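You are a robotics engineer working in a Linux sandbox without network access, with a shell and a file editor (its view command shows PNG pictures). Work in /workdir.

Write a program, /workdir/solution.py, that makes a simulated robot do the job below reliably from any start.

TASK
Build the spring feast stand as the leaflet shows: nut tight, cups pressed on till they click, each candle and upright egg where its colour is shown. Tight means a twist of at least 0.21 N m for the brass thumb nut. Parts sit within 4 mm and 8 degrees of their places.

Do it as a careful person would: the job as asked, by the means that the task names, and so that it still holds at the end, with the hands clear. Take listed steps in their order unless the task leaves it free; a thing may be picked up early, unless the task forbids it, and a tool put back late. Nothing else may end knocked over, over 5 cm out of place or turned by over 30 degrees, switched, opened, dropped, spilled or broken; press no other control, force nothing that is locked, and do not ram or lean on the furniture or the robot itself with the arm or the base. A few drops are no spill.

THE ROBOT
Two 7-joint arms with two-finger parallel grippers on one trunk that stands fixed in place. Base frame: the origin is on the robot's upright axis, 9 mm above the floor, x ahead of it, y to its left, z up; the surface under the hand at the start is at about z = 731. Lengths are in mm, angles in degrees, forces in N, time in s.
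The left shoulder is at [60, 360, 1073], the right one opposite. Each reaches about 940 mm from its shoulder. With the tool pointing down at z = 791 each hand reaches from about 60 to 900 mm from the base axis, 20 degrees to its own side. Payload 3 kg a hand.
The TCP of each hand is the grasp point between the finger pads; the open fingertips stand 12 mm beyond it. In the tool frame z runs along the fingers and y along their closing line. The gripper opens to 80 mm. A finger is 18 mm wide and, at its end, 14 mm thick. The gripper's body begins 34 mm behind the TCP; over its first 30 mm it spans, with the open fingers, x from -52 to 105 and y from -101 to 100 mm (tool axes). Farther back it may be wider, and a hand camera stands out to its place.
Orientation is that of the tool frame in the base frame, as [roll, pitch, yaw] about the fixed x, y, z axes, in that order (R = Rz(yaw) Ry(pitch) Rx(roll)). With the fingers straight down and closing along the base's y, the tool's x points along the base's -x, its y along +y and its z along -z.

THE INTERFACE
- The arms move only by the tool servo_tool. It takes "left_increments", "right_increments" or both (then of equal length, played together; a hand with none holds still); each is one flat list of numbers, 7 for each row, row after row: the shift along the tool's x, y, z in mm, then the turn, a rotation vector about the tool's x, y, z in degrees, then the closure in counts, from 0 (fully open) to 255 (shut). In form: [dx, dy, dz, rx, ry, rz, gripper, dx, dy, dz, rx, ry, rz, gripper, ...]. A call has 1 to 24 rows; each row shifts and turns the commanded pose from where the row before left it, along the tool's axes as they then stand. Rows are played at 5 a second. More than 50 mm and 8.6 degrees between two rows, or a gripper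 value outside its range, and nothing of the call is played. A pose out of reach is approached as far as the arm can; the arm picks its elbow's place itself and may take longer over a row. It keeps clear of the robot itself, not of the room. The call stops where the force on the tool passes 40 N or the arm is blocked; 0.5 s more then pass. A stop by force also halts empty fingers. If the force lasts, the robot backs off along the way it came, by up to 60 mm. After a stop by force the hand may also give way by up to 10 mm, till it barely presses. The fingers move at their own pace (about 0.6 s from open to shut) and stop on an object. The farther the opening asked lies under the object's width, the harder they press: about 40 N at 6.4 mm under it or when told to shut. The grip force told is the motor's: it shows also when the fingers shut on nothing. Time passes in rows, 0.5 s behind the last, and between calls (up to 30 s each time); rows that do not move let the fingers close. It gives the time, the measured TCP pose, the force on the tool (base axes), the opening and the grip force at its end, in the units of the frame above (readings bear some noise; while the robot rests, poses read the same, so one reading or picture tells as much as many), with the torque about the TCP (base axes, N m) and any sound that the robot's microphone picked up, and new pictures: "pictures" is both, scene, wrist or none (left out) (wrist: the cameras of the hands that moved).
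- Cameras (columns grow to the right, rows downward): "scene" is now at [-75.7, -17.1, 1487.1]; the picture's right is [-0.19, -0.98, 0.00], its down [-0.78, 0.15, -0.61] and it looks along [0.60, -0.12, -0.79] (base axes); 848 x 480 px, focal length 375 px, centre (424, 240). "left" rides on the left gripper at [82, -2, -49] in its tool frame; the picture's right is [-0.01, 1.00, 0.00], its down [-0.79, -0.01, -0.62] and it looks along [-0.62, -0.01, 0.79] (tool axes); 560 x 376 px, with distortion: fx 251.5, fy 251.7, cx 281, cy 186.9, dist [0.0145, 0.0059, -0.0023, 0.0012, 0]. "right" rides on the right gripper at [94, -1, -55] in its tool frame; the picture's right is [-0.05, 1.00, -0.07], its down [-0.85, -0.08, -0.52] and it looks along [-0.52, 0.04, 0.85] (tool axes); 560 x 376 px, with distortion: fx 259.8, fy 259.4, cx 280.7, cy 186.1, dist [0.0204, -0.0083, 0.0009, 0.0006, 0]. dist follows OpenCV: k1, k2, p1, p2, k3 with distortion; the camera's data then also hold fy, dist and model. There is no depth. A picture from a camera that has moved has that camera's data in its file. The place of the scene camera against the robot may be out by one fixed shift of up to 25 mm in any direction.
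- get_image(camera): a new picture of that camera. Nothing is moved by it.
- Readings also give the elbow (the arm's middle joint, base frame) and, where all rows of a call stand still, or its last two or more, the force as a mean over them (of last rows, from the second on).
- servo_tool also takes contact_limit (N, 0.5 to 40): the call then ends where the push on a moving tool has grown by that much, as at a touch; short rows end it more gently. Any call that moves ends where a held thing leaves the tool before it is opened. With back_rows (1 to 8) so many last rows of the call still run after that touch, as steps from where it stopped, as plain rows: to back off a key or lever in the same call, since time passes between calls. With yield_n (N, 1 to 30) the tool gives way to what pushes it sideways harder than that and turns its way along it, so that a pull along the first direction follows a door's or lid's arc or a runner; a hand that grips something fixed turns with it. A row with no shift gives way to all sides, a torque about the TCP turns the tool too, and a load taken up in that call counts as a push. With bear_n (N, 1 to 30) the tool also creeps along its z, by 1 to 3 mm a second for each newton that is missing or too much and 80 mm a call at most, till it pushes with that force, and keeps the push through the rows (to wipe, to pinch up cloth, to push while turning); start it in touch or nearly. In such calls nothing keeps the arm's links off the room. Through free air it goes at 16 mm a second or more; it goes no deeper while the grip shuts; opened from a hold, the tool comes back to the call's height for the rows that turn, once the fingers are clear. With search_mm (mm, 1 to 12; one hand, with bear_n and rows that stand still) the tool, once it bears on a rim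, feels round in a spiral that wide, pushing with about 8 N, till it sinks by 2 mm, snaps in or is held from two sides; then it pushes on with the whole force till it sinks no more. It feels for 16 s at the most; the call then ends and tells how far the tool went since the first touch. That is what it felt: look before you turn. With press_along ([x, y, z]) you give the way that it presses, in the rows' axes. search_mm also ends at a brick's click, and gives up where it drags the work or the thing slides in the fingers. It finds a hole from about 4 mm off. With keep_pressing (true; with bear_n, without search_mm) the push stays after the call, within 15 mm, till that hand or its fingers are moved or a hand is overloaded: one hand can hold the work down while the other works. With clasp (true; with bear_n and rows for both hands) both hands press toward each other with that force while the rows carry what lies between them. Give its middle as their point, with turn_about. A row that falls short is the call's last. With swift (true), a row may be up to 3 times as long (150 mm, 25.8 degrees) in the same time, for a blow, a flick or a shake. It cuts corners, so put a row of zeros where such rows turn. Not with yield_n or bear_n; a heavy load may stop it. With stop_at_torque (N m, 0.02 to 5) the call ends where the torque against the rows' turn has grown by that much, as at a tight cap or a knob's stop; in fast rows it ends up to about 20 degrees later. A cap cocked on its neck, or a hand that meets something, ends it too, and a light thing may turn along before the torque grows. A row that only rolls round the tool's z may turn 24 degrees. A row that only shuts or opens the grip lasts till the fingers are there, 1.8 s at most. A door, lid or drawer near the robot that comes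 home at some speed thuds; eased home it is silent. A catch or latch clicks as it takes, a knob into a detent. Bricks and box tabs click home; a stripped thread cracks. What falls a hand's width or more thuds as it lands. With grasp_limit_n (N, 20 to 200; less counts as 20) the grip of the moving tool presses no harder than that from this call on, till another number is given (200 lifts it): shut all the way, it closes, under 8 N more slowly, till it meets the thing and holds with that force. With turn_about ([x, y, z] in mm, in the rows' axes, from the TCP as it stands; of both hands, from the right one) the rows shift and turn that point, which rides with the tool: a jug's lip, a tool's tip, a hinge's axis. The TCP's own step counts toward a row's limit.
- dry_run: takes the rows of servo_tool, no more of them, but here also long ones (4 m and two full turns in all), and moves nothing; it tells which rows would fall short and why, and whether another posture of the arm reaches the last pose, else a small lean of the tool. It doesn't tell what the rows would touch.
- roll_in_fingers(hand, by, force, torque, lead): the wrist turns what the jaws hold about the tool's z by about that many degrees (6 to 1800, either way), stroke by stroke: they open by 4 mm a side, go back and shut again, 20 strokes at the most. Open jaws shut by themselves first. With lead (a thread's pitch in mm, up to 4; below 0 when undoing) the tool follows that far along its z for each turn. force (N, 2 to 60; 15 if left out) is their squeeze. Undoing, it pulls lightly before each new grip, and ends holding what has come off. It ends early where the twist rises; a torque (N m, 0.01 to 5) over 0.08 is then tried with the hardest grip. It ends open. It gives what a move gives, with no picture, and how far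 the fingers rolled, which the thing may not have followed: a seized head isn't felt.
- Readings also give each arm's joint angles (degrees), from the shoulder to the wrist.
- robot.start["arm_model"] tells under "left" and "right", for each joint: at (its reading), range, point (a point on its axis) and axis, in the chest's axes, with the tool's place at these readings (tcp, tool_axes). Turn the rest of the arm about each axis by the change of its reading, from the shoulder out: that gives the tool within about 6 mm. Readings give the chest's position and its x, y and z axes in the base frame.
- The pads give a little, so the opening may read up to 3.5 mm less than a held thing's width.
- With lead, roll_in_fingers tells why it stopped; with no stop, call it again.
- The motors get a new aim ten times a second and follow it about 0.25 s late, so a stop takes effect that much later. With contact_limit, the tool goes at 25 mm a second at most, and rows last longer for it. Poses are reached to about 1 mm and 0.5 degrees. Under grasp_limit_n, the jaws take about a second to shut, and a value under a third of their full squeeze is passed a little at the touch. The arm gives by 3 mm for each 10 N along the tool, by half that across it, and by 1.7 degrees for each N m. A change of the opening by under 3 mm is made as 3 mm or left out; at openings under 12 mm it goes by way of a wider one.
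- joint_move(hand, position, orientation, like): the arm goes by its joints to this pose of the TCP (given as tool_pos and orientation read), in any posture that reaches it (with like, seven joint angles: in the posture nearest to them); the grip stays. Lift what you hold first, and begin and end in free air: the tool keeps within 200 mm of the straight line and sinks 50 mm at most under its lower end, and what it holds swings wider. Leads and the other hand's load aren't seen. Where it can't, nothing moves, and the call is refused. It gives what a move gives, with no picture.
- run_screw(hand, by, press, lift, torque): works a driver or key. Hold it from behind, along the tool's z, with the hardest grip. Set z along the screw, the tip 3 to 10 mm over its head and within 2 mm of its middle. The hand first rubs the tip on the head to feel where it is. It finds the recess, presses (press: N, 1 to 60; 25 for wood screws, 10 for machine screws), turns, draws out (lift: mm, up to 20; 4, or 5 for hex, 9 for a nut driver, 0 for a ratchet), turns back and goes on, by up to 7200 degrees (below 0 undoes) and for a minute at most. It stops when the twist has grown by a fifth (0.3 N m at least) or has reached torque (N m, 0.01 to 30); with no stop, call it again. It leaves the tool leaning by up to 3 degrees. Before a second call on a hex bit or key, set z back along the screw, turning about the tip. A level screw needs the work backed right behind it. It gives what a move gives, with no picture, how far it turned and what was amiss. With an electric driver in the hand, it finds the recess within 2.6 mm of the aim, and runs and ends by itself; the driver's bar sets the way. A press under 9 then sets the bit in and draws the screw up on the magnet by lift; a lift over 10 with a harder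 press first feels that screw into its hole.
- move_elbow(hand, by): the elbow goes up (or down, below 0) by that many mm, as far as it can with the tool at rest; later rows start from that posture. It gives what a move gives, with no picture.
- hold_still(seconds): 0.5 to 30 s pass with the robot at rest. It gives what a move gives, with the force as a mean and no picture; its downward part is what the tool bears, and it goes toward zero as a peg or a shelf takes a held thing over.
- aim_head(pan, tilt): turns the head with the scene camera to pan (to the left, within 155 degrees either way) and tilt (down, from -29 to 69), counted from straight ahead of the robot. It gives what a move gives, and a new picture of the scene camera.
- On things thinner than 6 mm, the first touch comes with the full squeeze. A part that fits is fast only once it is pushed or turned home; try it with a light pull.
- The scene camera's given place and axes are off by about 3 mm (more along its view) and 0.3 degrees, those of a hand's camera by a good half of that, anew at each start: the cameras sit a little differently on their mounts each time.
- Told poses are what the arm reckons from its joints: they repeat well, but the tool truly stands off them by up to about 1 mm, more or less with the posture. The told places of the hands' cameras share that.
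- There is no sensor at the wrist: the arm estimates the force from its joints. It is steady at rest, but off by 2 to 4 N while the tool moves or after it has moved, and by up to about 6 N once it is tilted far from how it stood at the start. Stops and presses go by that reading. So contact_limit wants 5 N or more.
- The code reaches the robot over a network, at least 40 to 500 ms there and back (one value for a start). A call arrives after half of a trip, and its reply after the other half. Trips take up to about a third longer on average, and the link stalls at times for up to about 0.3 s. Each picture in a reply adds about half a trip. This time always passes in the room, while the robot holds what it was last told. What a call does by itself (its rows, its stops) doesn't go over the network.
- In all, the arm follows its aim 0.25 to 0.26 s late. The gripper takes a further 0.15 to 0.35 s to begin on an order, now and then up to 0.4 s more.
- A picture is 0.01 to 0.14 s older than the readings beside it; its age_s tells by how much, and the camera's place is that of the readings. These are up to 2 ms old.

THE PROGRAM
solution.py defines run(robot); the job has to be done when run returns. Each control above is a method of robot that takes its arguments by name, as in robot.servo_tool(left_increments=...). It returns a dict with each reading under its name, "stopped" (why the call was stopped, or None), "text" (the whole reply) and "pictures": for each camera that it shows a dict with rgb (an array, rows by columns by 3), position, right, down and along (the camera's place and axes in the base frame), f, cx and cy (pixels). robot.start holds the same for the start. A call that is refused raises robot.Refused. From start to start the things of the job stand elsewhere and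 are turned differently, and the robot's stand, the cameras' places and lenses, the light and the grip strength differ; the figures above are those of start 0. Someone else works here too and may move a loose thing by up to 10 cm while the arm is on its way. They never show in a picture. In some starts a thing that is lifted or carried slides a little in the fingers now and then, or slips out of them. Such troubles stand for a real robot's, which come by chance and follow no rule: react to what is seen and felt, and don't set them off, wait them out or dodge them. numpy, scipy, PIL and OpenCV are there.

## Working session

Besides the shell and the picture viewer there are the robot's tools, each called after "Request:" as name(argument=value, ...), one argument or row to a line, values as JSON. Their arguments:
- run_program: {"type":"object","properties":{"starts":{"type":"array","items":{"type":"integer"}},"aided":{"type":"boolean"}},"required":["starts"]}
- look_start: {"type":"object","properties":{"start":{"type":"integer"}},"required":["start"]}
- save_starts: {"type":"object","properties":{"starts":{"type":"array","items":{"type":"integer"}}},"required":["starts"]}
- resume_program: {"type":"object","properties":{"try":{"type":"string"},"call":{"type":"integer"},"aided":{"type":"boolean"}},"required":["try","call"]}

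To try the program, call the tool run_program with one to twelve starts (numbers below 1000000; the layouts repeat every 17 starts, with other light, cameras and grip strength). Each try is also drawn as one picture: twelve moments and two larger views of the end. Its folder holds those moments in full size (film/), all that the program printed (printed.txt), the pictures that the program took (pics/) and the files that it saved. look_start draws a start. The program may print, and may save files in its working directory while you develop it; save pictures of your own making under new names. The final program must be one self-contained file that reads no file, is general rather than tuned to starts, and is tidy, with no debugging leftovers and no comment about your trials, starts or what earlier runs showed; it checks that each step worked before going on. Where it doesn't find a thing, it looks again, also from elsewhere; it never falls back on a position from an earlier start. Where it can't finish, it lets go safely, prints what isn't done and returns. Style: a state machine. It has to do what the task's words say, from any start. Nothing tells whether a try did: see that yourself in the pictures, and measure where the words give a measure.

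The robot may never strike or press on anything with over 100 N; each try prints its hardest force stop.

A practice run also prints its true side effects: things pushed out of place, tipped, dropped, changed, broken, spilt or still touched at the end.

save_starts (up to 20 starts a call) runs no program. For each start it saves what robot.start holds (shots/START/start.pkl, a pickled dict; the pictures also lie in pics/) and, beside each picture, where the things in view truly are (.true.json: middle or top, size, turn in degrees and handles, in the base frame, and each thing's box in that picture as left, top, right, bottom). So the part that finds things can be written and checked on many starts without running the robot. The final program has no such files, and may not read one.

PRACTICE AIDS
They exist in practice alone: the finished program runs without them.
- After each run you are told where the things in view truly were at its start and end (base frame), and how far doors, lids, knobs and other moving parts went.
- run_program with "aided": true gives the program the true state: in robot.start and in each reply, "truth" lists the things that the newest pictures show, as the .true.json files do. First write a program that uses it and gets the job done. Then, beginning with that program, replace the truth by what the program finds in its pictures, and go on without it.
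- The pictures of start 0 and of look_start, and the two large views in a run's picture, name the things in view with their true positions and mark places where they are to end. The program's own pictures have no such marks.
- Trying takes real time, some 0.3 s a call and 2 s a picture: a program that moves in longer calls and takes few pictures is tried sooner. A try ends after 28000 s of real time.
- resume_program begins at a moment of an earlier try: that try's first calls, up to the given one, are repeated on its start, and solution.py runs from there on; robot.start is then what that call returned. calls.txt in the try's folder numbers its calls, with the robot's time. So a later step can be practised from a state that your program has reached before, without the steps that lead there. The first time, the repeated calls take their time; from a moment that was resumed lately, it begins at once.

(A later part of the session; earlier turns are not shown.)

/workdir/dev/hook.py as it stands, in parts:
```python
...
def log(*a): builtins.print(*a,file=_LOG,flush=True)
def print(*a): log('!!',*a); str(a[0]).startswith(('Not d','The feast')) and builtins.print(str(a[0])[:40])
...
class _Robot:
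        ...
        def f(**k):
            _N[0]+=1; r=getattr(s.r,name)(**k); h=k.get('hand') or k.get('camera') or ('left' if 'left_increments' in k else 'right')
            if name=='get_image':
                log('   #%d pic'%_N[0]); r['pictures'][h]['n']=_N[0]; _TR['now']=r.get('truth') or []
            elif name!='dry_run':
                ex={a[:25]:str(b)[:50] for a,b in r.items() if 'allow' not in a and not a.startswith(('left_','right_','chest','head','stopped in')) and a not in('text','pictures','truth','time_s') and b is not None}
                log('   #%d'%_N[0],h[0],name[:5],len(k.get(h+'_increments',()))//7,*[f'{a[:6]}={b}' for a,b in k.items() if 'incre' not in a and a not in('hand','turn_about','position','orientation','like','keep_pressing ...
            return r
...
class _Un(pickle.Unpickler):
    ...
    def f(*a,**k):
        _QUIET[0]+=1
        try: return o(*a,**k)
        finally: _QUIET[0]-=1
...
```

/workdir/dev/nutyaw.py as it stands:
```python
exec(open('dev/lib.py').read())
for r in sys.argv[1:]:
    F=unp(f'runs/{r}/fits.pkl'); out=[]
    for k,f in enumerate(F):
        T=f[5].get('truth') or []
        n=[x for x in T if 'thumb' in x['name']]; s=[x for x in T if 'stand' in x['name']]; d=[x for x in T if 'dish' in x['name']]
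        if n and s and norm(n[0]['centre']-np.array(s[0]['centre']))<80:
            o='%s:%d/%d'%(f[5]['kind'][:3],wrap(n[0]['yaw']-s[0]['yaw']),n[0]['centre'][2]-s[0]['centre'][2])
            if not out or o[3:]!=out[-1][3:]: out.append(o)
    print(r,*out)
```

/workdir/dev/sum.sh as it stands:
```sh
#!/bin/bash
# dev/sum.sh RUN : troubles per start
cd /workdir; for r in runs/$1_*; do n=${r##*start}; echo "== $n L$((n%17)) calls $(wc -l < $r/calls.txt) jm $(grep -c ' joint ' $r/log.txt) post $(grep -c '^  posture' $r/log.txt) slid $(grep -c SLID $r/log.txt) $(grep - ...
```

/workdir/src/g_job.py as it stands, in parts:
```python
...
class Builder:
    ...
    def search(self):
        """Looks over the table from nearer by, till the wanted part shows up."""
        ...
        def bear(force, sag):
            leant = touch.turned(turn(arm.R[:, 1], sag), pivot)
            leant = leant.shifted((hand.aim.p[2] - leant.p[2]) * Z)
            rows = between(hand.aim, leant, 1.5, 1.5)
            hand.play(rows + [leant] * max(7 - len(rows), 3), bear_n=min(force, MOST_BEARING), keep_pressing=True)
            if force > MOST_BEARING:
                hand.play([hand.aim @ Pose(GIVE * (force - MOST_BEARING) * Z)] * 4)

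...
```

Request:
run_program(
  starts=[33,34,35,36,22,42,45,48],
  aided=true,
)

```text
start 33: the program ran to its end; ended at 1668 s after 683 calls; force stops 0; side effects: none; picture: runs/028_start33/film.png
truly, at the start (base frame, mm): copper feast stand middle [558.0, -1.0, 793.0], turned -82.0 degrees; walnut hub block middle [531.0, 293.0, 749.0], turned -163.0 degrees; copper top dish middle [551.0, 415.0, 753.0], turned 132.0 degrees; ribboned wheat pot middle [421.0, 312.0, 773.0], turned 90.0 degrees; brass candle arm middle [815.0, 346.0, 744.0], turned -125.0 degrees; red feast candle middle [647.0, -275.0, 780.0], turned -98.0 degrees; red wooden egg middle [720.0, -174.0, 749.0], turned -44.0 degrees; brass candle arm middle [713.0, 512.0, 744.0], turned 137.0 degrees; blue feast candle middle [628.0, -175.0, 780.0], turned -126.0 degrees; blue wooden egg middle [505.0, -170.0, 764.0], turned 135.0 degrees; brass candle arm middle [545.0, 496.0, 744.0], turned 155.0 degrees; green feast candle middle [625.0, -213.0, 780.0], turned 29.0 degrees; green wooden egg middle [550.0, -254.0, 766.0], turned -177.0 degrees; brass candle arm middle [608.0, 207.0, 753.0], turned -89.0 degrees; yellow feast candle middle [655.0, -394.0, 780.0], turned -127.0 degrees; yellow wooden egg middle [560.0, -317.0, 766.0], turned 100.0 degrees
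truly, at the end (base frame, mm): copper feast stand middle [556.0, -4.0, 793.0], turned -61.0 degrees; copper top dish middle [556.0, -4.0, 844.0], turned 124.0 degrees; ribboned wheat pot middle [421.0, 312.0, 773.0], turned 90.0 degrees; brass candle arm middle [529.0, 45.0, 829.0], turned 119.0 degrees; red feast candle middle [647.0, -275.0, 780.0], turned -98.0 degrees; red wooden egg middle [583.0, 72.0, 762.0], turned -124.0 degrees; brass candle arm middle [507.0, -31.0, 829.0], turned -151.0 degrees; blue feast candle middle [536.0, -499.0, 771.0], turned 173.0 degrees; blue wooden egg middle [477.0, 19.0, 762.0], turned 166.0 degrees; brass candle arm middle [583.0, -52.0, 829.0], turned -61.0 degrees; green feast candle middle [625.0, -213.0, 780.0], turned 29.0 degrees; green wooden egg middle [533.0, -82.0, 762.0], turned -85.0 degrees; brass candle arm middle [605.0, 23.0, 829.0], turned 29.0 degrees; yellow feast candle middle [655.0, -394.0, 780.0], turned -127.0 degrees; yellow wooden egg middle [634.0, -26.0, 762.0], turned 90.0 degrees; brass thumb nut middle [556.0, -4.0, 850.0], turned -40.0 degrees
Not done: nut, cup, cup, cup, cup, pot,

start 34: the program ran to its end; ended at 1521 s after 681 calls; force stops 0; side effects: none; picture: runs/028_start34/film.png
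truly, at the start (base frame, mm): copper feast stand middle [446.0, -135.0, 795.0], turned -78.0 degrees; walnut hub block middle [372.0, 144.0, 749.0], turned -91.0 degrees; copper top dish middle [398.0, 239.0, 753.0], turned -64.0 degrees; ribboned wheat pot middle [400.0, 58.0, 783.0], turned -112.0 degrees; brass candle arm middle [719.0, 219.0, 744.0], turned 77.0 degrees; red feast candle middle [502.0, -433.0, 781.0], turned -96.0 degrees; red wooden egg middle [232.0, -415.0, 756.0], turned 89.0 degrees; brass candle arm middle [592.0, 84.0, 752.0], turned -151.0 degrees; blue feast candle middle [521.0, -397.0, 781.0], turned -153.0 degrees; blue wooden egg middle [416.0, -495.0, 767.0], turned 162.0 degrees; brass candle arm middle [595.0, 203.0, 756.0], turned 83.0 degrees; green feast candle middle [497.0, -524.0, 781.0], turned 23.0 degrees; green wooden egg middle [426.0, -429.0, 767.0], turned 81.0 degrees; brass candle arm middle [597.0, 2.0, 749.0], turned -13.0 degrees; yellow feast candle middle [516.0, -558.0, 781.0], turned 126.0 degrees; yellow wooden egg middle [506.0, -341.0, 765.0], turned -114.0 degrees
truly, at the end (base frame, mm): copper feast stand middle [446.0, -136.0, 795.0], turned -78.0 degrees; walnut hub block middle [446.0, -136.0, 824.0], turned 12.0 degrees; copper top dish middle [446.0, -136.0, 848.0], turned -138.0 degrees; ribboned wheat pot middle [448.0, -135.0, 891.0], turned -121.0 degrees; brass candle arm middle [389.0, -148.0, 832.0], turned -168.0 degrees; red feast candle middle [467.0, -231.0, 896.0], turned -82.0 degrees; red wooden egg middle [491.0, -65.0, 763.0], turned 108.0 degrees; brass candle arm middle [433.0, -79.0, 832.0], turned 102.0 degrees; blue feast candle middle [543.0, -115.0, 896.0], turned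 -163.0 degrees; blue wooden egg middle [374.0, -91.0, 763.0], turned 136.0 degrees; brass candle arm middle [458.0, -193.0, 832.0], turned -77.0 degrees; green feast candle middle [424.0, -39.0, 896.0], turned 77.0 degrees; green wooden egg middle [400.0, -208.0, 763.0], turned 137.0 degrees; brass candle arm middle [503.0, -124.0, 832.0], turned 12.0 degrees; yellow feast candle middle [348.0, -156.0, 896.0], turned 171.0 degrees; yellow wooden egg middle [517.0, -182.0, 763.0], turned -8.0 degrees
The feast stand is built.

start 35: the program ran to its end; ended at 930 s after 412 calls; force stops 0; side effects: none; picture: runs/028_start35/film.png
truly, at the start (base frame, mm): copper feast stand middle [475.0, 21.0, 796.0], turned -100.0 degrees; walnut hub block middle [396.0, 315.0, 752.0], turned 70.0 degrees; copper top dish middle [381.0, 419.0, 756.0], turned -121.0 degrees; ribboned wheat pot middle [632.0, 126.0, 761.0], turned -176.0 degrees; brass candle arm middle [718.0, 237.0, 748.0], turned 172.0 degrees; red feast candle middle [545.0, -380.0, 783.0], turned 81.0 degrees; red wooden egg middle [490.0, -485.0, 759.0], turned 120.0 degrees; brass candle arm middle [798.0, 311.0, 748.0], turned 160.0 degrees; blue feast candle middle [538.0, -241.0, 783.0], turned -26.0 degrees; blue wooden egg middle [466.0, -283.0, 769.0], turned -35.0 degrees; brass candle arm middle [498.0, 504.0, 749.0], turned 93.0 degrees; green feast candle middle [541.0, -280.0, 783.0], turned 118.0 degrees; green wooden egg middle [504.0, -190.0, 767.0], turned -53.0 degrees; brass candle arm middle [315.0, 349.0, 748.0], turned 99.0 degrees; yellow feast candle middle [536.0, -441.0, 783.0], turned 33.0 degrees; yellow wooden egg middle [459.0, -346.0, 769.0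], turned 87.0 degrees
truly, at the end (base frame, mm): copper feast stand middle [475.0, 21.0, 796.0], turned -100.0 degrees; walnut hub block middle [475.0, 21.0, 824.0], turned 83.0 degrees; copper top dish middle [381.0, 419.0, 756.0], turned -121.0 degrees; ribboned wheat pot middle [632.0, 126.0, 761.0], turned -176.0 degrees; brass candle arm middle [531.0, 14.0, 832.0], turned -7.0 degrees; red feast candle middle [545.0, -379.0, 783.0], turned 81.0 degrees; red wooden egg middle [542.0, 68.0, 766.0], turned 35.0 degrees; brass candle arm middle [482.0, 77.0, 832.0], turned 83.0 degrees; blue feast candle middle [537.0, -240.0, 783.0], turned -26.0 degrees; blue wooden egg middle [429.0, 88.0, 766.0], turned -79.0 degrees; brass candle arm middle [420.0, 28.0, 832.0], turned 173.0 degrees; green feast candle middle [540.0, -280.0, 783.0], turned 118.0 degrees; green wooden egg middle [409.0, -25.0, 766.0], turned -1.0 degrees; brass candle arm middle [315.0, 349.0, 748.0], turned 99.0 degrees; yellow feast candle middle [535.0, -441.0, 783.0], turned 33.0 degrees; yellow wooden egg middle [522.0, -45.0, 766.0], turned 163.0 degrees
Not done: arm, dish, nut, cup, cup, cup,

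start 36: the program ran to its end; ended at 1629 s after 674 calls; force stops 0; side effects: none; picture: runs/028_start36/film.png
truly, at the start (base frame, mm): copper feast stand middle [519.0, -10.0, 795.0], turned -90.0 degrees; walnut hub block middle [417.0, 282.0, 749.0], turned -161.0 degrees; copper top dish middle [446.0, 374.0, 753.0], turned 61.0 degrees; ribboned wheat pot middle [799.0, 404.0, 758.0], turned -86.0 degrees; brass candle arm middle [644.0, 215.0, 753.0], turned 22.0 degrees; red feast candle middle [568.0, -370.0, 781.0], turned -32.0 degrees; red wooden egg middle [637.0, -487.0, 756.0], turned -126.0 degrees; brass candle arm middle [488.0, 222.0, 753.0], turned -39.0 degrees; blue feast candle middle [581.0, -300.0, 781.0], turned -168.0 degrees; blue wooden egg middle [510.0, -277.0, 767.0], turned 132.0 degrees; brass candle arm middle [614.0, 477.0, 744.0], turned 1.0 degrees; green feast candle middle [600.0, -415.0, 781.0], turned 44.0 degrees; green wooden egg middle [497.0, -342.0, 767.0], turned 172.0 degrees; brass candle arm middle [531.0, 185.0, 753.0], turned 171.0 degrees; yellow feast candle middle [615.0, -230.0, 781.0], turned -90.0 degrees; yellow wooden egg middle [472.0, -219.0, 765.0], turned -143.0 degrees
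truly, at the end (base frame, mm): copper feast stand middle [518.0, -14.0, 795.0], turned -99.0 degrees; walnut hub block middle [518.0, -13.0, 824.0], turned -100.0 degrees; copper top dish middle [518.0, -14.0, 847.0], turned 63.0 degrees; red feast candle middle [569.0, -370.0, 781.0], turned -32.0 degrees; red wooden egg middle [586.0, 35.0, 763.0], turned -113.0 degrees; blue feast candle middle [581.0, -299.0, 781.0], turned -168.0 degrees; blue wooden egg middle [469.0, 55.0, 763.0], turned 160.0 degrees; brass candle arm middle [461.0, -3.0, 832.0], turned 170.0 degrees; green feast candle middle [600.0, -415.0, 781.0], turned 44.0 degrees; green wooden egg middle [449.0, -63.0, 763.0], turned 146.0 degrees; brass candle arm middle [529.0, 43.0, 832.0], turned 80.0 degrees; yellow feast candle middle [615.0, -230.0, 781.0], turned -90.0 degrees; yellow wooden egg middle [567.0, -82.0, 763.0], turned -106.0 degrees; brass candle cup middle [324.0, -13.0, 745.0], turned 97.0 degrees; brass candle cup middle [648.0, -207.0, 754.0], turned 152.0 degrees; brass candle cup middle [417.0, -363.0, 754.0], turned -13.0 degrees
Not done: nut, cup, cup, cup, cup, pot,

start 22: the program ran to its end; ended at 2147 s after 1014 calls; force stops 0; side effects: none; picture: runs/028_start22/film.png
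truly, at the start (base frame, mm): copper feast stand middle [535.0, 106.0, 808.0], turned -90.0 degrees; walnut hub block middle [504.0, 418.0, 761.0], turned -89.0 degrees; copper top dish middle [498.0, 536.0, 765.0], turned 174.0 degrees; ribboned wheat pot middle [849.0, 528.0, 770.0], turned -106.0 degrees; brass candle arm middle [625.0, 335.0, 765.0], turned -47.0 degrees; red feast candle middle [589.0, -145.0, 793.0], turned 7.0 degrees; red wooden egg middle [368.0, -359.0, 768.0], turned 14.0 degrees; brass candle arm middle [685.0, 337.0, 765.0], turned -44.0 degrees; yellow feast candle middle [596.0, -232.0, 793.0], turned -154.0 degrees; yellow wooden egg middle [514.0, -148.0, 779.0], turned -97.0 degrees; brass candle arm middle [422.0, 560.0, 756.0], turned 79.0 degrees; green feast candle middle [610.0, -283.0, 793.0], turned 16.0 degrees; green wooden egg middle [390.0, -273.0, 777.0], turned 120.0 degrees; brass candle arm middle [390.0, 428.0, 756.0], turned 100.0 degrees; blue feast candle middle [615.0, -54.0, 793.0], turned -14.0 degrees; blue wooden egg middle [515.0, -216.0, 779.0], turned -104.0 degrees
truly, at the end (base frame, mm): copper feast stand middle [534.0, 106.0, 808.0], turned -91.0 degrees; ribboned wheat pot middle [849.0, 528.0, 770.0], turned -106.0 degrees; red feast candle middle [589.0, -145.0, 793.0], turned 7.0 degrees; yellow feast candle middle [596.0, -232.0, 793.0], turned -154.0 degrees; green feast candle middle [610.0, -283.0, 793.0], turned 16.0 degrees; blue feast candle middle [615.0, -54.0, 793.0], turned -14.0 degrees; blue wooden egg middle [594.0, 45.0, 775.0], turned 29.0 degrees; brass parts board middle [587.0, 450.0, 757.0], turned -97.0 degrees; candle board middle [499.0, -182.0, 756.0], turned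 -89.0 degrees
Not done: pot, yellow candle, green cand

start 42: the program ran to its end; ended at 1659 s after 745 calls; force stops 0; side effects: none; picture: runs/028_start42/film.png
truly, at the start (base frame, mm): copper feast stand middle [447.0, -52.0, 808.0], turned -82.0 degrees; walnut hub block middle [341.0, 252.0, 762.0], turned -99.0 degrees; copper top dish middle [381.0, 345.0, 766.0], turned 97.0 degrees; ribboned wheat pot middle [389.0, 172.0, 796.0], turned 34.0 degrees; brass candle arm middle [621.0, 271.0, 757.0], turned -109.0 degrees; red feast candle middle [515.0, -477.0, 794.0], turned -67.0 degrees; red wooden egg middle [436.0, -325.0, 780.0], turned 98.0 degrees; brass candle arm middle [511.0, 152.0, 766.0], turned -166.0 degrees; yellow feast candle middle [549.0, -380.0, 794.0], turned -159.0 degrees; yellow wooden egg middle [435.0, -392.0, 780.0], turned -32.0 degrees; brass candle arm middle [425.0, 461.0, 757.0], turned -142.0 degrees; green feast candle middle [530.0, -327.0, 794.0], turned -164.0 degrees; green wooden egg middle [368.0, -453.0, 778.0], turned -157.0 degrees; brass candle arm middle [531.0, 393.0, 764.0], turned -95.0 degrees; blue feast candle middle [516.0, -246.0, 794.0], turned 2.0 degrees; blue wooden egg middle [255.0, 20.0, 769.0], turned 105.0 degrees
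truly, at the end (base frame, mm): copper feast stand middle [446.0, -52.0, 808.0], turned -82.0 degrees; copper top dish middle [445.0, -52.0, 861.0], turned 142.0 degrees; ribboned wheat pot middle [446.0, -53.0, 904.0], turned 30.0 degrees; brass candle arm middle [457.0, -109.0, 845.0], turned -79.0 degrees; red feast candle middle [464.0, -147.0, 909.0], turned -71.0 degrees; red wooden egg middle [496.0, 16.0, 776.0], turned 74.0 degrees; brass candle arm middle [503.0, -41.0, 845.0], turned 11.0 degrees; yellow feast candle middle [541.0, -33.0, 909.0], turned -125.0 degrees; yellow wooden egg middle [378.0, -1.0, 776.0], turned 63.0 degrees; brass candle arm middle [388.0, -62.0, 846.0], turned -169.0 degrees; green feast candle middle [427.0, 44.0, 909.0], turned -77.0 degrees; green wooden egg middle [394.0, -120.0, 776.0], turned 45.0 degrees; brass candle arm middle [435.0, 6.0, 845.0], turned 101.0 degrees; blue feast candle middle [351.0, -69.0, 910.0], turned 33.0 degrees; blue wooden egg middle [514.0, -103.0, 776.0], turned 150.0 degrees; brass candle cup middle [539.0, -34.0, 871.0], turned 166.0 degrees
The feast stand is built.

start 45: the program ran to its end; ended at 1451 s after 658 calls; force stops 0; side effects: none; picture: runs/028_start45/film.png
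truly, at the start (base frame, mm): copper feast stand middle [550.0, 81.0, 807.0], turned -96.0 degrees; walnut hub block middle [401.0, 346.0, 760.0], turned -154.0 degrees; copper top dish middle [424.0, 444.0, 764.0], turned -86.0 degrees; ribboned wheat pot middle [342.0, 172.0, 785.0], turned -89.0 degrees; brass candle arm middle [657.0, 518.0, 755.0], turned 114.0 degrees; red feast candle middle [648.0, -358.0, 793.0], turned -57.0 degrees; red wooden egg middle [749.0, -363.0, 767.0], turned -149.0 degrees; brass candle arm middle [688.0, 190.0, 755.0], turned -79.0 degrees; blue feast candle middle [628.0, -270.0, 793.0], turned 3.0 degrees; blue wooden egg middle [518.0, -90.0, 776.0], turned -115.0 degrees; brass candle arm middle [346.0, 564.0, 755.0], turned 32.0 degrees; green feast candle middle [656.0, -128.0, 793.0], turned 93.0 degrees; green wooden egg middle [558.0, -191.0, 779.0], turned -155.0 degrees; brass candle arm middle [411.0, 268.0, 763.0], turned 69.0 degrees; yellow feast candle middle [649.0, -225.0, 793.0], turned 49.0 degrees; yellow wooden egg middle [555.0, -259.0, 779.0], turned 158.0 degrees
truly, at the end (base frame, mm): copper feast stand middle [547.0, 87.0, 807.0], turned -97.0 degrees; walnut hub block middle [548.0, 87.0, 836.0], turned -97.0 degrees; copper top dish middle [548.0, 88.0, 860.0], turned -128.0 degrees; brass candle arm middle [489.0, 95.0, 845.0], turned 173.0 degrees; red feast candle middle [648.0, -358.0, 793.0], turned -57.0 degrees; red wooden egg middle [615.0, 140.0, 775.0], turned -118.0 degrees; brass candle arm middle [541.0, 29.0, 845.0], turned -97.0 degrees; blue feast candle middle [628.0, -269.0, 793.0], turned 3.0 degrees; blue wooden egg middle [494.0, 155.0, 775.0], turned -166.0 degrees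; brass candle arm middle [606.0, 80.0, 845.0], turned -7.0 degrees; green feast candle middle [656.0, -127.0, 793.0], turned 93.0 degrees; green wooden egg middle [480.0, 34.0, 775.0], turned -100.0 degrees; brass candle arm middle [555.0, 146.0, 845.0], turned 83.0 degrees; yellow feast candle middle [650.0, -224.0, 793.0], turned 49.0 degrees; yellow wooden egg middle [600.0, 20.0, 775.0], turned 126.0 degrees; brass thumb nut middle [547.0, 87.0, 867.0], turned 85.0 degrees
Not done: nut, cup, cup, cup, cup, pot,

start 48: the program ran to its end; ended at 1179 s after 656 calls; force stops 0; side effects: none; picture: runs/028_start48/film.png
truly, at the start (base frame, mm): copper feast stand middle [510.0, 97.0, 809.0], turned -69.0 degrees; walnut hub block middle [350.0, 378.0, 762.0], turned -148.0 degrees; copper top dish middle [347.0, 491.0, 766.0], turned 137.0 degrees; ribboned wheat pot middle [311.0, 204.0, 787.0], turned 153.0 degrees; brass candle arm middle [561.0, 558.0, 764.0], turned -28.0 degrees; red feast candle middle [592.0, -100.0, 794.0], turned -169.0 degrees; red wooden egg middle [700.0, -263.0, 769.0], turned -56.0 degrees; brass candle arm middle [502.0, 282.0, 766.0], turned -172.0 degrees; yellow feast candle middle [614.0, -217.0, 794.0], turned -27.0 degrees; yellow wooden egg middle [519.0, -227.0, 780.0], turned -45.0 degrees; brass candle arm middle [381.0, 599.0, 749.0], turned -77.0 degrees; green feast candle middle [603.0, -272.0, 794.0], turned -164.0 degrees; green wooden egg middle [513.0, -159.0, 780.0], turned -1.0 degrees; brass candle arm middle [408.0, 333.0, 766.0], turned -2.0 degrees; blue feast candle middle [607.0, -149.0, 794.0], turned 108.0 degrees; blue wooden egg middle [725.0, -198.0, 769.0],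 turned 172.0 degrees
truly, at the end (base frame, mm): copper feast stand middle [512.0, 96.0, 809.0], turned -70.0 degrees; copper top dish middle [512.0, 96.0, 862.0], turned 142.0 degrees; ribboned wheat pot middle [513.0, 97.0, 906.0], turned 153.0 degrees; brass candle arm middle [533.0, 41.0, 847.0], turned -70.0 degrees; red feast candle middle [547.0, 5.0, 912.0], turned -135.0 degrees; red wooden egg middle [548.0, 174.0, 776.0], turned -159.0 degrees; brass candle arm middle [457.0, 75.0, 846.0], turned -160.0 degrees; yellow feast candle middle [604.0, 130.0, 911.0], turned -27.0 degrees; yellow wooden egg middle [434.0, 132.0, 776.0], turned -77.0 degrees; brass candle arm middle [492.0, 151.0, 847.0], turned 110.0 degrees; green feast candle middle [479.0, 187.0, 912.0], turned -144.0 degrees; green wooden egg middle [476.0, 18.0, 776.0], turned 7.0 degrees; brass candle arm middle [568.0, 116.0, 846.0], turned 20.0 degrees; blue feast candle middle [420.0, 61.0, 911.0], turned 158.0 degrees; blue wooden egg middle [590.0, 60.0, 776.0], turned 145.0 degrees; brass candle cup middle [422.0, 62.0, 872.0], turned 130.0 degrees
The feast stand is built.
```

```bash
cd /workdir; dev/sum.sh 028
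```

```text
== 22 L5 calls 1014 jm 5 post 1 slid 3  3 HAND_OVER 5 SET_ASIDE    twist 0.54 grip 24.2 
1 insert (red egg): no free way for the hand
1 pick (arm): the arm slipped out of the fingers
2 hand_over (arm): no free way for the hand
2 set_aside (arm): there is no room to put the part down
2 insert (arm): the part does not go into its seat
1 pick (cup): the part is not where it was
1 locate (cup): the part is not where it was
1 search (pot): the part is nowhere to be seen
4 locate (pot): the part is not where it was
1 search (pot): the part is nowhere to be seen
== 33 L16 calls 682 jm 3 post 0 slid 0  2 SET_ASIDE    twist 0.00 grip 31.3 
1 tighten (nut): the nut does not get tight
2 pick (nut): the nut slipped out of the fingers
2 locate (nut): the part is not where it was
1 pick (nut): the nut slipped out of the fingers
5 locate (nut): the part is not where it was
1 pick (nut): the nut slipped out of the fingers
1 Not done: nut, cup, cup, cup, cup, pot, blue candle, green candle, yellow candle, red c
== 34 L0 calls 681 jm 0 post 0 slid 0    twist 0.87 grip 27.5 
2 The yellow candle sits askew, and is set anew.
== 35 L1 calls 411 jm 8 post 3 slid 0  7 PUSH 1 SET_ASIDE   
1 insert (arm): no free way for the hand
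1 insert (arm): the part does not go into its seat
3 locate (arm): the part is not where it was
2 push (arm): the part is not where it was
1 locate (arm): the part is not where it was
4 push (arm): the part is not where it was
1 locate (arm): the part is not where it was
1 push (arm): the part is not where it was
1 locate (arm): the part is not where it was
1 Not done: arm, dish, nut, cup, cup, cup, cup, pot, blue candle, green candle, yellow ca
== 36 L2 calls 674 jm 1 post 0 slid 0    twist 0.00 grip 26.3 
1 pick (dish): the part is not where it was
1 locate (dish): the part is not where it was
1 align (nut): there is no room to put the part down
1 tighten (nut): the nut does not get tight
2 locate (nut): the part is not where it was
2 pick (nut): the nut slipped out of the fingers
1 locate (nut): the part is not where it was
1 pick (nut): the nut slipped out of the fingers
5 locate (nut): the part is not where it was
1 Not done: nut, cup, cup, cup, cup, pot, blue candle, green candle, yellow candle, red c
== 42 L8 calls 744 jm 1 post 0 slid 3  2 SET_ASIDE    twist 0.32 grip 34.9 
1 pick (arm): the arm slipped out of the fingers
1 pick (cup): the cup slipped out of the fingers
1 pick (cup): the hand met something on its way to the part
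1 The blue egg sits askew, and is set anew.
1 plan (blue egg): there is no room to take the part
== 45 L11 calls 658 jm 1 post 0 slid 0    twist 0.00 grip 29.0 
1 tighten (nut): the nut does not get tight
2 pick (nut): the nut slipped out of the fingers
2 locate (nut): the part is not where it was
1 pick (nut): the nut slipped out of the fingers
3 locate (nut): the part is not where it was
1 pick (nut): the nut slipped out of the fingers
1 Not done: nut, cup, cup, cup, cup, pot, blue candle, green candle, yellow candle, red c
== 48 L14 calls 656 jm 0 post 0 slid 0  1 HAND_OVER    twist 0.37 grip 28.0 
1 pick (cup): the cup slipped out of the fingers
```

```bash
cd /workdir; cat > dev/strokes.py <<'E'
import re,sys
for r in sys.argv[1:]:
    L=open(f'/workdir/runs/{r}/log.txt').read().split('\nTIGHTEN')[1]; L=re.split(r'\n(?:RELEASE|RECOVER)',L)[0].split('\n'); z0=None; out=[]
    for l in L:
        m=re.search(r'servo (\d+) (.*?)\(([-\d.]+) ([-\d.]+) ([\d.]+)\) F\(\S+ \S+ (\S+)\) M (\S+) w (\S+)',l)
        if m:
            z=float(m[5])
            if 'bear' in m[2] and z0: out.append({'24':'S','5':'r','12':'t'}[m[1]]+'%.1f(%.1f)'%(z%100,z0-z)+('!' if 'stopped' in l else ''))
            z0=z
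    print(r,' '.join(out[:34]))
E
python3 dev/strokes.py 028_start33 028_start36 028_start45 028_start34 028_start22 028_start48; sed -n '/^TIGHTEN/,/^RECOVER/p' runs/028_start45/log.txt | grep -B11 -m3 '  twist' | tail -12 | cut -c1-110
```

```text
028_start33 S67.2(1.3) S64.4(2.7) S63.1(1.7) S61.6(1.5) S62.0(1.4) S62.6(1.2) S60.3(3.4) r63.7(0.0) t63.4(0.3) S60.9(2.5) S62.4(1.4) S63.6(0.3) S63.6(-0.1) S63.5(-0.1) S63.5(0.8) S57.5(5.2) r63.5(0.0) t63.4(0.1) S63.5(-0.4) S63.2(-0.2) S63.5(0.5) S63.6(-0.4) S63.4(0.1) S63.6(0.0) S63.3(0.2) S63.5(0.7) S63.6(0.1) S63.5(0.2) S63.4(0.5) S63.4(0.7) S63.5(-0.1) S63.3(-0.2) S63.5(0.1)
028_start36 S71.3(1.7) S68.7(2.8) S66.2(1.5) S64.6(2.4) S65.7(1.5) S65.6(1.8) S64.8(2.5) S65.6(1.8) S67.4(0.7) S61.2(5.6) r67.7(0.1) t67.5(0.2) S67.4(0.1) S67.3(0.8) S67.3(0.0) S67.4(0.0) S61.1(5.8) r67.4(0.0) t67.4(0.0) S67.5(0.1) S67.4(0.2) S67.5(-0.1) S67.3(0.8) S67.5(0.0) S67.4(0.4) S61.4(5.5) r66.9(0.1) t61.6(5.3) S67.3(0.0) S67.4(0.8) S61.2(5.8) r68.0(0.1) t67.6(0.4) S59.9(7.0)!
028_start45 S85.1(1.3) S84.2(1.3) S80.8(1.9) S80.0(1.2) S79.3(1.8) S78.9(2.7) S79.6(1.3) S77.5(2.7) S80.0(1.6) S79.8(1.4) S79.2(1.7) S80.8(0.3) S80.8(0.0) S80.8(0.0) S80.8(0.5) S80.6(0.0) S74.5(5.8) r81.3(0.1) t80.9(0.4) S80.9(0.4) S74.8(5.5) r81.3(0.1) t80.9(0.4) S80.6(0.8) S80.8(-0.1) S81.0(-0.3) S80.9(0.4) S80.8(0.6) S80.8(-0.1) S80.9(-0.2) S80.9(0.2) S80.6(0.9) S80.9(0.7)
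028_start34 S68.9(3.6) r68.4(0.7) t68.3(0.1) S67.5(0.7) S66.9(1.4) S67.2(1.2) S67.3(1.7) S65.0(3.3) r67.5(0.8) t66.5(1.0) S65.2(3.3) r67.0(1.0) t65.5(1.5)
028_start22 S81.6(0.5) S80.8(0.7) S80.3(0.8) S78.9(1.0) S79.1(1.3) S78.3(2.1) S79.6(0.9) S76.7(0.8) S76.0(1.1) S76.6(1.0) S77.5(0.8) S72.6(4.5)! r77.1(0.0) t74.6(2.5)
028_start48 S83.4(1.3) S81.7(3.1) r81.7(1.5) t81.6(0.1) S80.7(0.8) S78.2(2.2) S77.7(1.7) S78.9(1.8) S78.1(1.5) S78.8(0.7) S78.4(1.4) S76.3(3.9) r80.0(0.0) t76.5(3.5)
   #413 l servo 1 (550.6 81.8 880.4) F(0 2 0) M -0.15 w 36.7 j3 4 j7 81 
   #414 l servo 1 grasp_=200 (550.4 81.9 880.3) F(-0 2 2) M -0.15 w 26.7 j3 4 j7 81 
   #415 l servo 24 bear_n=12.0 stop_a=0.7 (551.7 82.4 874.8) F(-2 4 13) M 0.16 w 27.3 j3 36 j7 -104 
   #416 l servo 2 (551.7 82.4 874.8) F(3 2 2) M 0.19 w 27.3 j3 36 j7 -104 
   #417 l servo 1 (550.3 81.5 874.8) F(0 2 1) M 0.06 w 37.3 j3 36 j7 -104 
   #418 l servo 1 (549.2 81.3 880.9) F(2 1 1) M -0.1 w 37.3 j3 37 j7 -105 
   #419 l servo 14 (549.4 81.3 881.4) F(0 3 1) M 0.02 w 37.3 j3 4 j7 80 
   #420 l servo 1 (549.4 81.2 881.4) F(1 3 0) M 0.05 w 37.3 j3 5 j7 80 
   #421 l servo 1 grasp_=200 (549.4 81.1 881.4) F(-0 3 0) M 0.07 w 26.5 j3 5 j7 80 
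   #422 l servo 5 bear_n=12.0 (549.5 81.1 881.3) F(-4 6 12) M 0.02 w 26.5 j3 5 j7 80 
   #423 l servo 12 bear_n=12.0 (550.5 81.9 880.9) F(-4 5 14) M 0.2 w 26.5 j3 10 j7 48 
  twist 0.00 grip 29.0
```

```bash
cd /workdir && sed -i "s|'%.1f(%.1f)'%(z%100,z0-z)|'%.1f/%.1f%+.1f'%(z0-z,w0,float(m[8])-w0)|; s|            z0=z|            z0=z; w0=float(m[8])|; s|out\[:34\]|out[:22]|" dev/strokes.py; python3 dev/strokes.py 028_start33 028_start36 028_start45 028_start34 028_start22 028_start48 028_start42 020_start27; grep -n -A6 'def nut_shape' src/b_shapes.py; grep -n '^NUT_\|^DISH_' src/b_shapes.py; for s in 33 36 45 34 22 48 42; do grep -B1 -m1 '^TIGHTEN' runs/028_start$s/log.txt | head -1 | awk '{printf "%s ", $8}'; grep -m1 'sight nut' runs/028_start$s/log.txt | cut -c1-120; done
```

```text
028_start33 S1.3/25.5+0.0 S2.7/25.5-0.3 S1.7/25.5+0.0 S1.5/25.5+0.0 S1.4/25.2+0.0 S1.2/25.5+0.0 S3.4/25.5-0.3 r0.0/25.5+0.0 t0.3/25.5+0.0 S2.5/25.5-0.3 S1.4/25.5+0.0 S0.3/24.8+0.0 S-0.1/25.5-0.7 S-0.1/25.5-0.7 S0.8/25.2-0.4 S5.2/25.5-0.3 r0.0/25.2+0.0 t0.1/25.2+0.3 S-0.4/24.8+0.7 S-0.2/25.2-0.4 S0.5/25.2-0.4 S-0.4/25.2-0.4
028_start36 S1.7/26.7+0.0 S2.8/26.6-0.6 S1.5/26.7-0.1 S2.4/26.7-0.2 S1.5/26.3-0.1 S1.8/26.7+0.0 S2.5/26.6-0.6 S1.8/26.6-0.1 S0.7/26.5+0.0 S5.6/26.0+0.7 r0.1/25.9+0.0 t0.2/25.9+0.0 S0.1/25.9+0.6 S0.8/26.0+0.0 S0.0/26.2-0.2 S0.0/26.2-0.2 S5.8/26.5+0.0 r0.0/26.2+0.0 t0.0/26.2+0.3 S0.1/26.3+0.2 S0.2/26.0+0.2 S-0.1/26.0+0.0
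028_start45 S1.3/26.7+0.0 S1.3/27.0+0.0 S1.9/27.3-0.3 S1.2/26.7+0.0 S1.8/27.3+0.0 S2.7/27.0-0.3 S1.3/27.0+0.3 S2.7/27.3-0.6 S1.6/27.0+0.0 S1.4/27.3+0.0 S1.7/26.7+0.0 S0.3/27.0-0.5 S0.0/26.7-0.2 S0.0/26.7-0.2 S0.5/26.7-0.2 S0.0/26.7-0.2 S5.8/27.0+0.0 r0.1/26.7+0.0 t0.4/26.7+0.3 S0.4/27.0+0.0 S5.5/26.7+0.6 r0.1/26.5+0.0
028_start34 S3.6/26.7+0.3 r0.7/26.7+0.0 t0.1/26.7-0.3 S0.7/26.4+0.0 S1.4/26.7+0.0 S1.2/26.4+0.0 S1.7/26.7+0.0 S3.3/26.7-0.6 r0.8/26.7+0.0 t1.0/26.7+0.0 S3.3/26.7+0.3 r1.0/26.7+0.0 t1.5/26.7-0.3
028_start22 S0.5/26.9-0.2 S0.7/26.9+0.0 S0.8/27.4+0.0 S1.0/26.7+0.0 S1.3/27.1-0.2 S2.1/27.4-0.3 S0.9/26.7+0.0 S0.8/27.1-0.2 S1.1/27.1+0.0 S1.0/26.7+0.0 S0.8/27.1+0.0 S4.5/27.1-0.4! r0.0/27.1+0.0 t2.5/27.1-0.2
028_start48 S1.3/27.3+0.0 S3.1/26.9-0.3 r1.5/26.9+0.0 t0.1/26.9+0.0 S0.8/26.6+0.0 S2.2/27.3+0.0 S1.7/26.9-0.3 S1.8/27.3-0.4 S1.5/27.3-0.4 S0.7/26.6+0.0 S1.4/27.3+0.0 S3.9/26.9+0.4 r0.0/26.6+0.0 t3.5/26.6+0.0
028_start42 S1.1/26.6+0.0 S1.2/26.6+0.0 S0.9/26.2+0.0 S0.7/26.8-0.2 S1.0/26.6+0.0 S1.1/26.2+0.0 S1.1/26.6+0.0 S1.9/26.6-0.2 S4.8/26.8-0.4 r0.1/26.6+0.0 t3.9/26.6+0.2
020_start27 r0.1/26.5+0.0 t0.0/26.5+0.0 S1.1/26.1+0.0 S0.9/26.5+0.0 S0.5/26.1+0.0 S0.7/26.5-0.4 S0.9/26.5+0.0 S0.8/26.1+0.0 S0.8/26.5+0.0 S1.1/26.5+0.0 S0.7/26.1+0.0 S1.1/26.5+0.0 S0.9/26.1+0.0 S2.4/25.7+0.0! r0.0/25.7+0.0 t0.4/25.7+0.0 S0.2/26.1-0.4 S1.4/26.1+0.0 S1.5/26.1+0.0 S0.5/26.1+0.0 S1.1/26.1-0.4! r0.0/25.7+0.0
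198:def nut_shape():
199-    marks = [patch(circle(4.25, NUT_HEIGHT, 16), "dark"), patch(circle(4.25, 0, 16), "dark", -Z)]
200-    return Shape([lathe([(NUT_RADIUS, NUT_BOSS), (NUT_RADIUS, NUT_HEIGHT)], "brass"),
201-                  lathe([(8, 0), (8, NUT_BOSS)], "brass", 16)], marks)
202-
203-
204-def cup_shape():
134:DISH_HEIGHT, DISH_FLOOR, DISH_RADIUS = 27.7, 14.8, 46.2
135:NUT_HEIGHT, NUT_BOSS, NUT_RADIUS = 13.4, 3.6, 14.0
868.4) 873.9) 887.7) 873.5)   sight nut fit53 True q0.87 off (0.3 -0.7 0.0) ideal (0.3 -0.7 0.0) tilt 2.8 err(0.4 0.5 -1.0) tilt 3/0 dyaw -0
883.1)   sight nut fit62 True q0.84 off (-0.6 -0.5 -0.0) ideal (-0.6 -0.5 -0.0) tilt 0.7 err(-1.0 -0.1 0.4) tilt 1/0 dyaw -0
884.1)   sight nut fit54 True q0.49 off (-0.4 0.2 -0.0) ideal (-0.4 0.2 -0.0) tilt 4.8 err(-0.5 -0.2 1.7) tilt 5/0 dyaw -0
884.3)   sight nut fit54 True q0.61 off (-0.3 0.4 -0.0) ideal (-0.3 0.4 -0.0) tilt 4.0 
```

```bash
cd /workdir && for s in 45 36 34; do grep -n -m1 'hold nut' runs/028_start$s/log.txt | cut -c1-60; grep -m1 -A1 '^VERIFY nut' runs/028_start$s/log.txt | tr '\n' ' '; ls runs/028_start$s/*tighten.pkl | head -1; done; cat dev/pv.py | cut -c1-220
```

```text
431:  hold nut ref 265 q 0.75 0.84 prior err(0.4 0.2 -1.0) t
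runs/028_start45/state0274_tighten.pkl
479:  hold nut ref 292 q 0.48 0.05 0.91 0.92 0.89 0.90 0.46 
runs/028_start36/state0303_tighten.pkl
437:  hold nut ref 271 q 0.95 0.99 prior err(0.4 -0.8 0.2) t
VERIFY nut #357 t1286    #358 pic runs/028_start34/state0280_tighten.pkl
"""pv.py SIZE COLS run:n[:crop] ... -> v/a.png (upright)"""
import sys; sys.path.insert(0,'/workdir/dev')
from lib import *
size,cols=int(sys.argv[1]),int(sys.argv[2]); ims=[]
for a in sys.argv[3:]:
    r,n,*c=a.split(':'); r=r.replace('s','_start') if '_' not in r else r
    im=cv2.imread(picfile(r,int(n)))[::-1,::-1]
    if c: x0,y0,x1,y1=map(int,c[0].split(',')); im=im[y0:y1,x0:x1]
    ims.append(label(cv2.resize(im,None,fx=size/im.shape[1],fy=size/im.shape[1],interpolation=cv2.INTER_CUBIC),a))
sheet(ims,cols)
```

```bash
cd /workdir && grep -B4 -m1 'nut slipped' runs/028_start45/log.txt | cut -c1-200; python3 dev/nutyaw.py 028_start34 028_start22 028_start42 028_start48; grep -h -o 'scale [0-9.]*' runs/028_start{34,22,42,48}/log.txt | tr '\n' ' '; python3 - <<'E'
import re,numpy as np
for r in (33,36,45,22,48,42,34):
    L=open(f'/workdir/runs/028_start{r}/log.txt').read().split('\nTIGHTEN')[1]; L=re.split(r'\n(?:RELEASE|RECOVER)',L)[0]
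    M=np.array([float(x) for x in re.findall(r'servo 24 bear.* M (\S+)',L)]); print(r,len(M),'free %.2f sd %.2f'%(M[:6].mean(),M[:6].std()),'| late',M[6:].round(1).tolist())
E
grep '  = nut' runs/028_start{34,36,45}/log.txt | head -4 | cut -c1-150; python3 dev/pv.py 300 4 028s45:265:160,20,400,220 028s34:271:160,20,400,220 028s34:358:160,20,400,220 028s36:292:160,20,400,220
```

```text
   #510 l servo 10 contac=9.0 (550.3 82.9 877.7) F(0 2 2) M 0.12 w 46.7 j3 5 j7 64 
   #511 l servo 1 grasp_=200 (550.6 82.7 877.7) F(0 1 2) M 0.17 w 27.0 j3 5 j7 64 
   #512 pic
   #513 l servo 8 (551.0 82.1 903.1) F(-1 0 0) M -0.01 w 0.0 j3 5 j7 63 {'stopped': 'stopped in row 5 (left hand): the held thing left '}
!! pick (nut): the nut slipped out of the fingers
028_start34 nut:80/62 cup:81/62
028_start22 nut:-179/60
028_start42
028_start48 nut:71/60 cup:72/60
scale 1.0022 scale 1.0140 scale 1.0031 scale 1.0143 33 30 free 0.06 sd 0.07 | late [-0.0, 0.0, 0.0, 0.0, 0.4, 0.3, 0.1, 0.1, 0.2, 0.1, 0.1, 0.1, 0.0, 0.0, 0.1, 0.2, 0.1, 0.1, 0.0, 0.2, -0.0, 0.0, 0.0, 0.1]
36 30 free 0.06 sd 0.09 | late [0.2, 0.1, 0.1, 0.2, 0.1, 0.1, 0.2, 0.2, 0.1, 0.1, 0.2, 0.3, 0.2, 0.1, -0.1, 0.1, -0.0, 0.3, 0.4, 0.2, 0.1, 0.3, 0.3, 0.3]
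45 30 free 0.01 sd 0.04 | late [-0.0, -0.2, -0.1, 0.0, 0.1, -0.1, 0.1, 0.0, 0.1, 0.1, 0.1, 0.0, 0.3, 0.2, 0.4, 0.3, 0.2, 0.3, 0.2, 0.2, 0.2, 0.2, 0.2, 0.3]
22 13 free 0.06 sd 0.07 | late [-0.1, 0.2, 0.0, 0.1, 0.0, 0.2, 0.1]
48 11 free -0.10 sd 0.10 | late [-0.2, -0.1, -0.1, -0.1, 0.0]
42 10 free -0.09 sd 0.08 | late [-0.1, -0.0, 0.3, 0.1]
34 8 free -0.05 sd 0.06 | late [-0.0, 0.0]
runs/028_start34/log.txt:  = nut (431.1 375.9 737.3) tilt 0.0 q 0.86 err(-0.9 0.9 -0.7) tilt 0/0 dyaw -0 | ALIGN cost 31 lean 0 spin -0
runs/028_start36/log.txt:  = nut (342.4 300.6 737.3) tilt 9.0 q 0.53 err(0.4 1.6 0.3) tilt 9/0 dyaw -0 | ALIGN cost 53 lean 9 spin 139
runs/028_start36/log.txt:  = nut (520.5 -10.4 853.8) tilt 0.0 q 0.85 err(0.5 -0.4 -0.2) tilt 0/0 dyaw -0 | ALIGN cost 39 lean 0 spin 28
runs/028_start36/log.txt:  = nut (518.9 -12.2 853.7) tilt 0.0 q 0.36 err(-0.1 -1.2 -0.3) tilt 0/0 dyaw 0 | ALIGN cost 42 lean 0 spin 74
```

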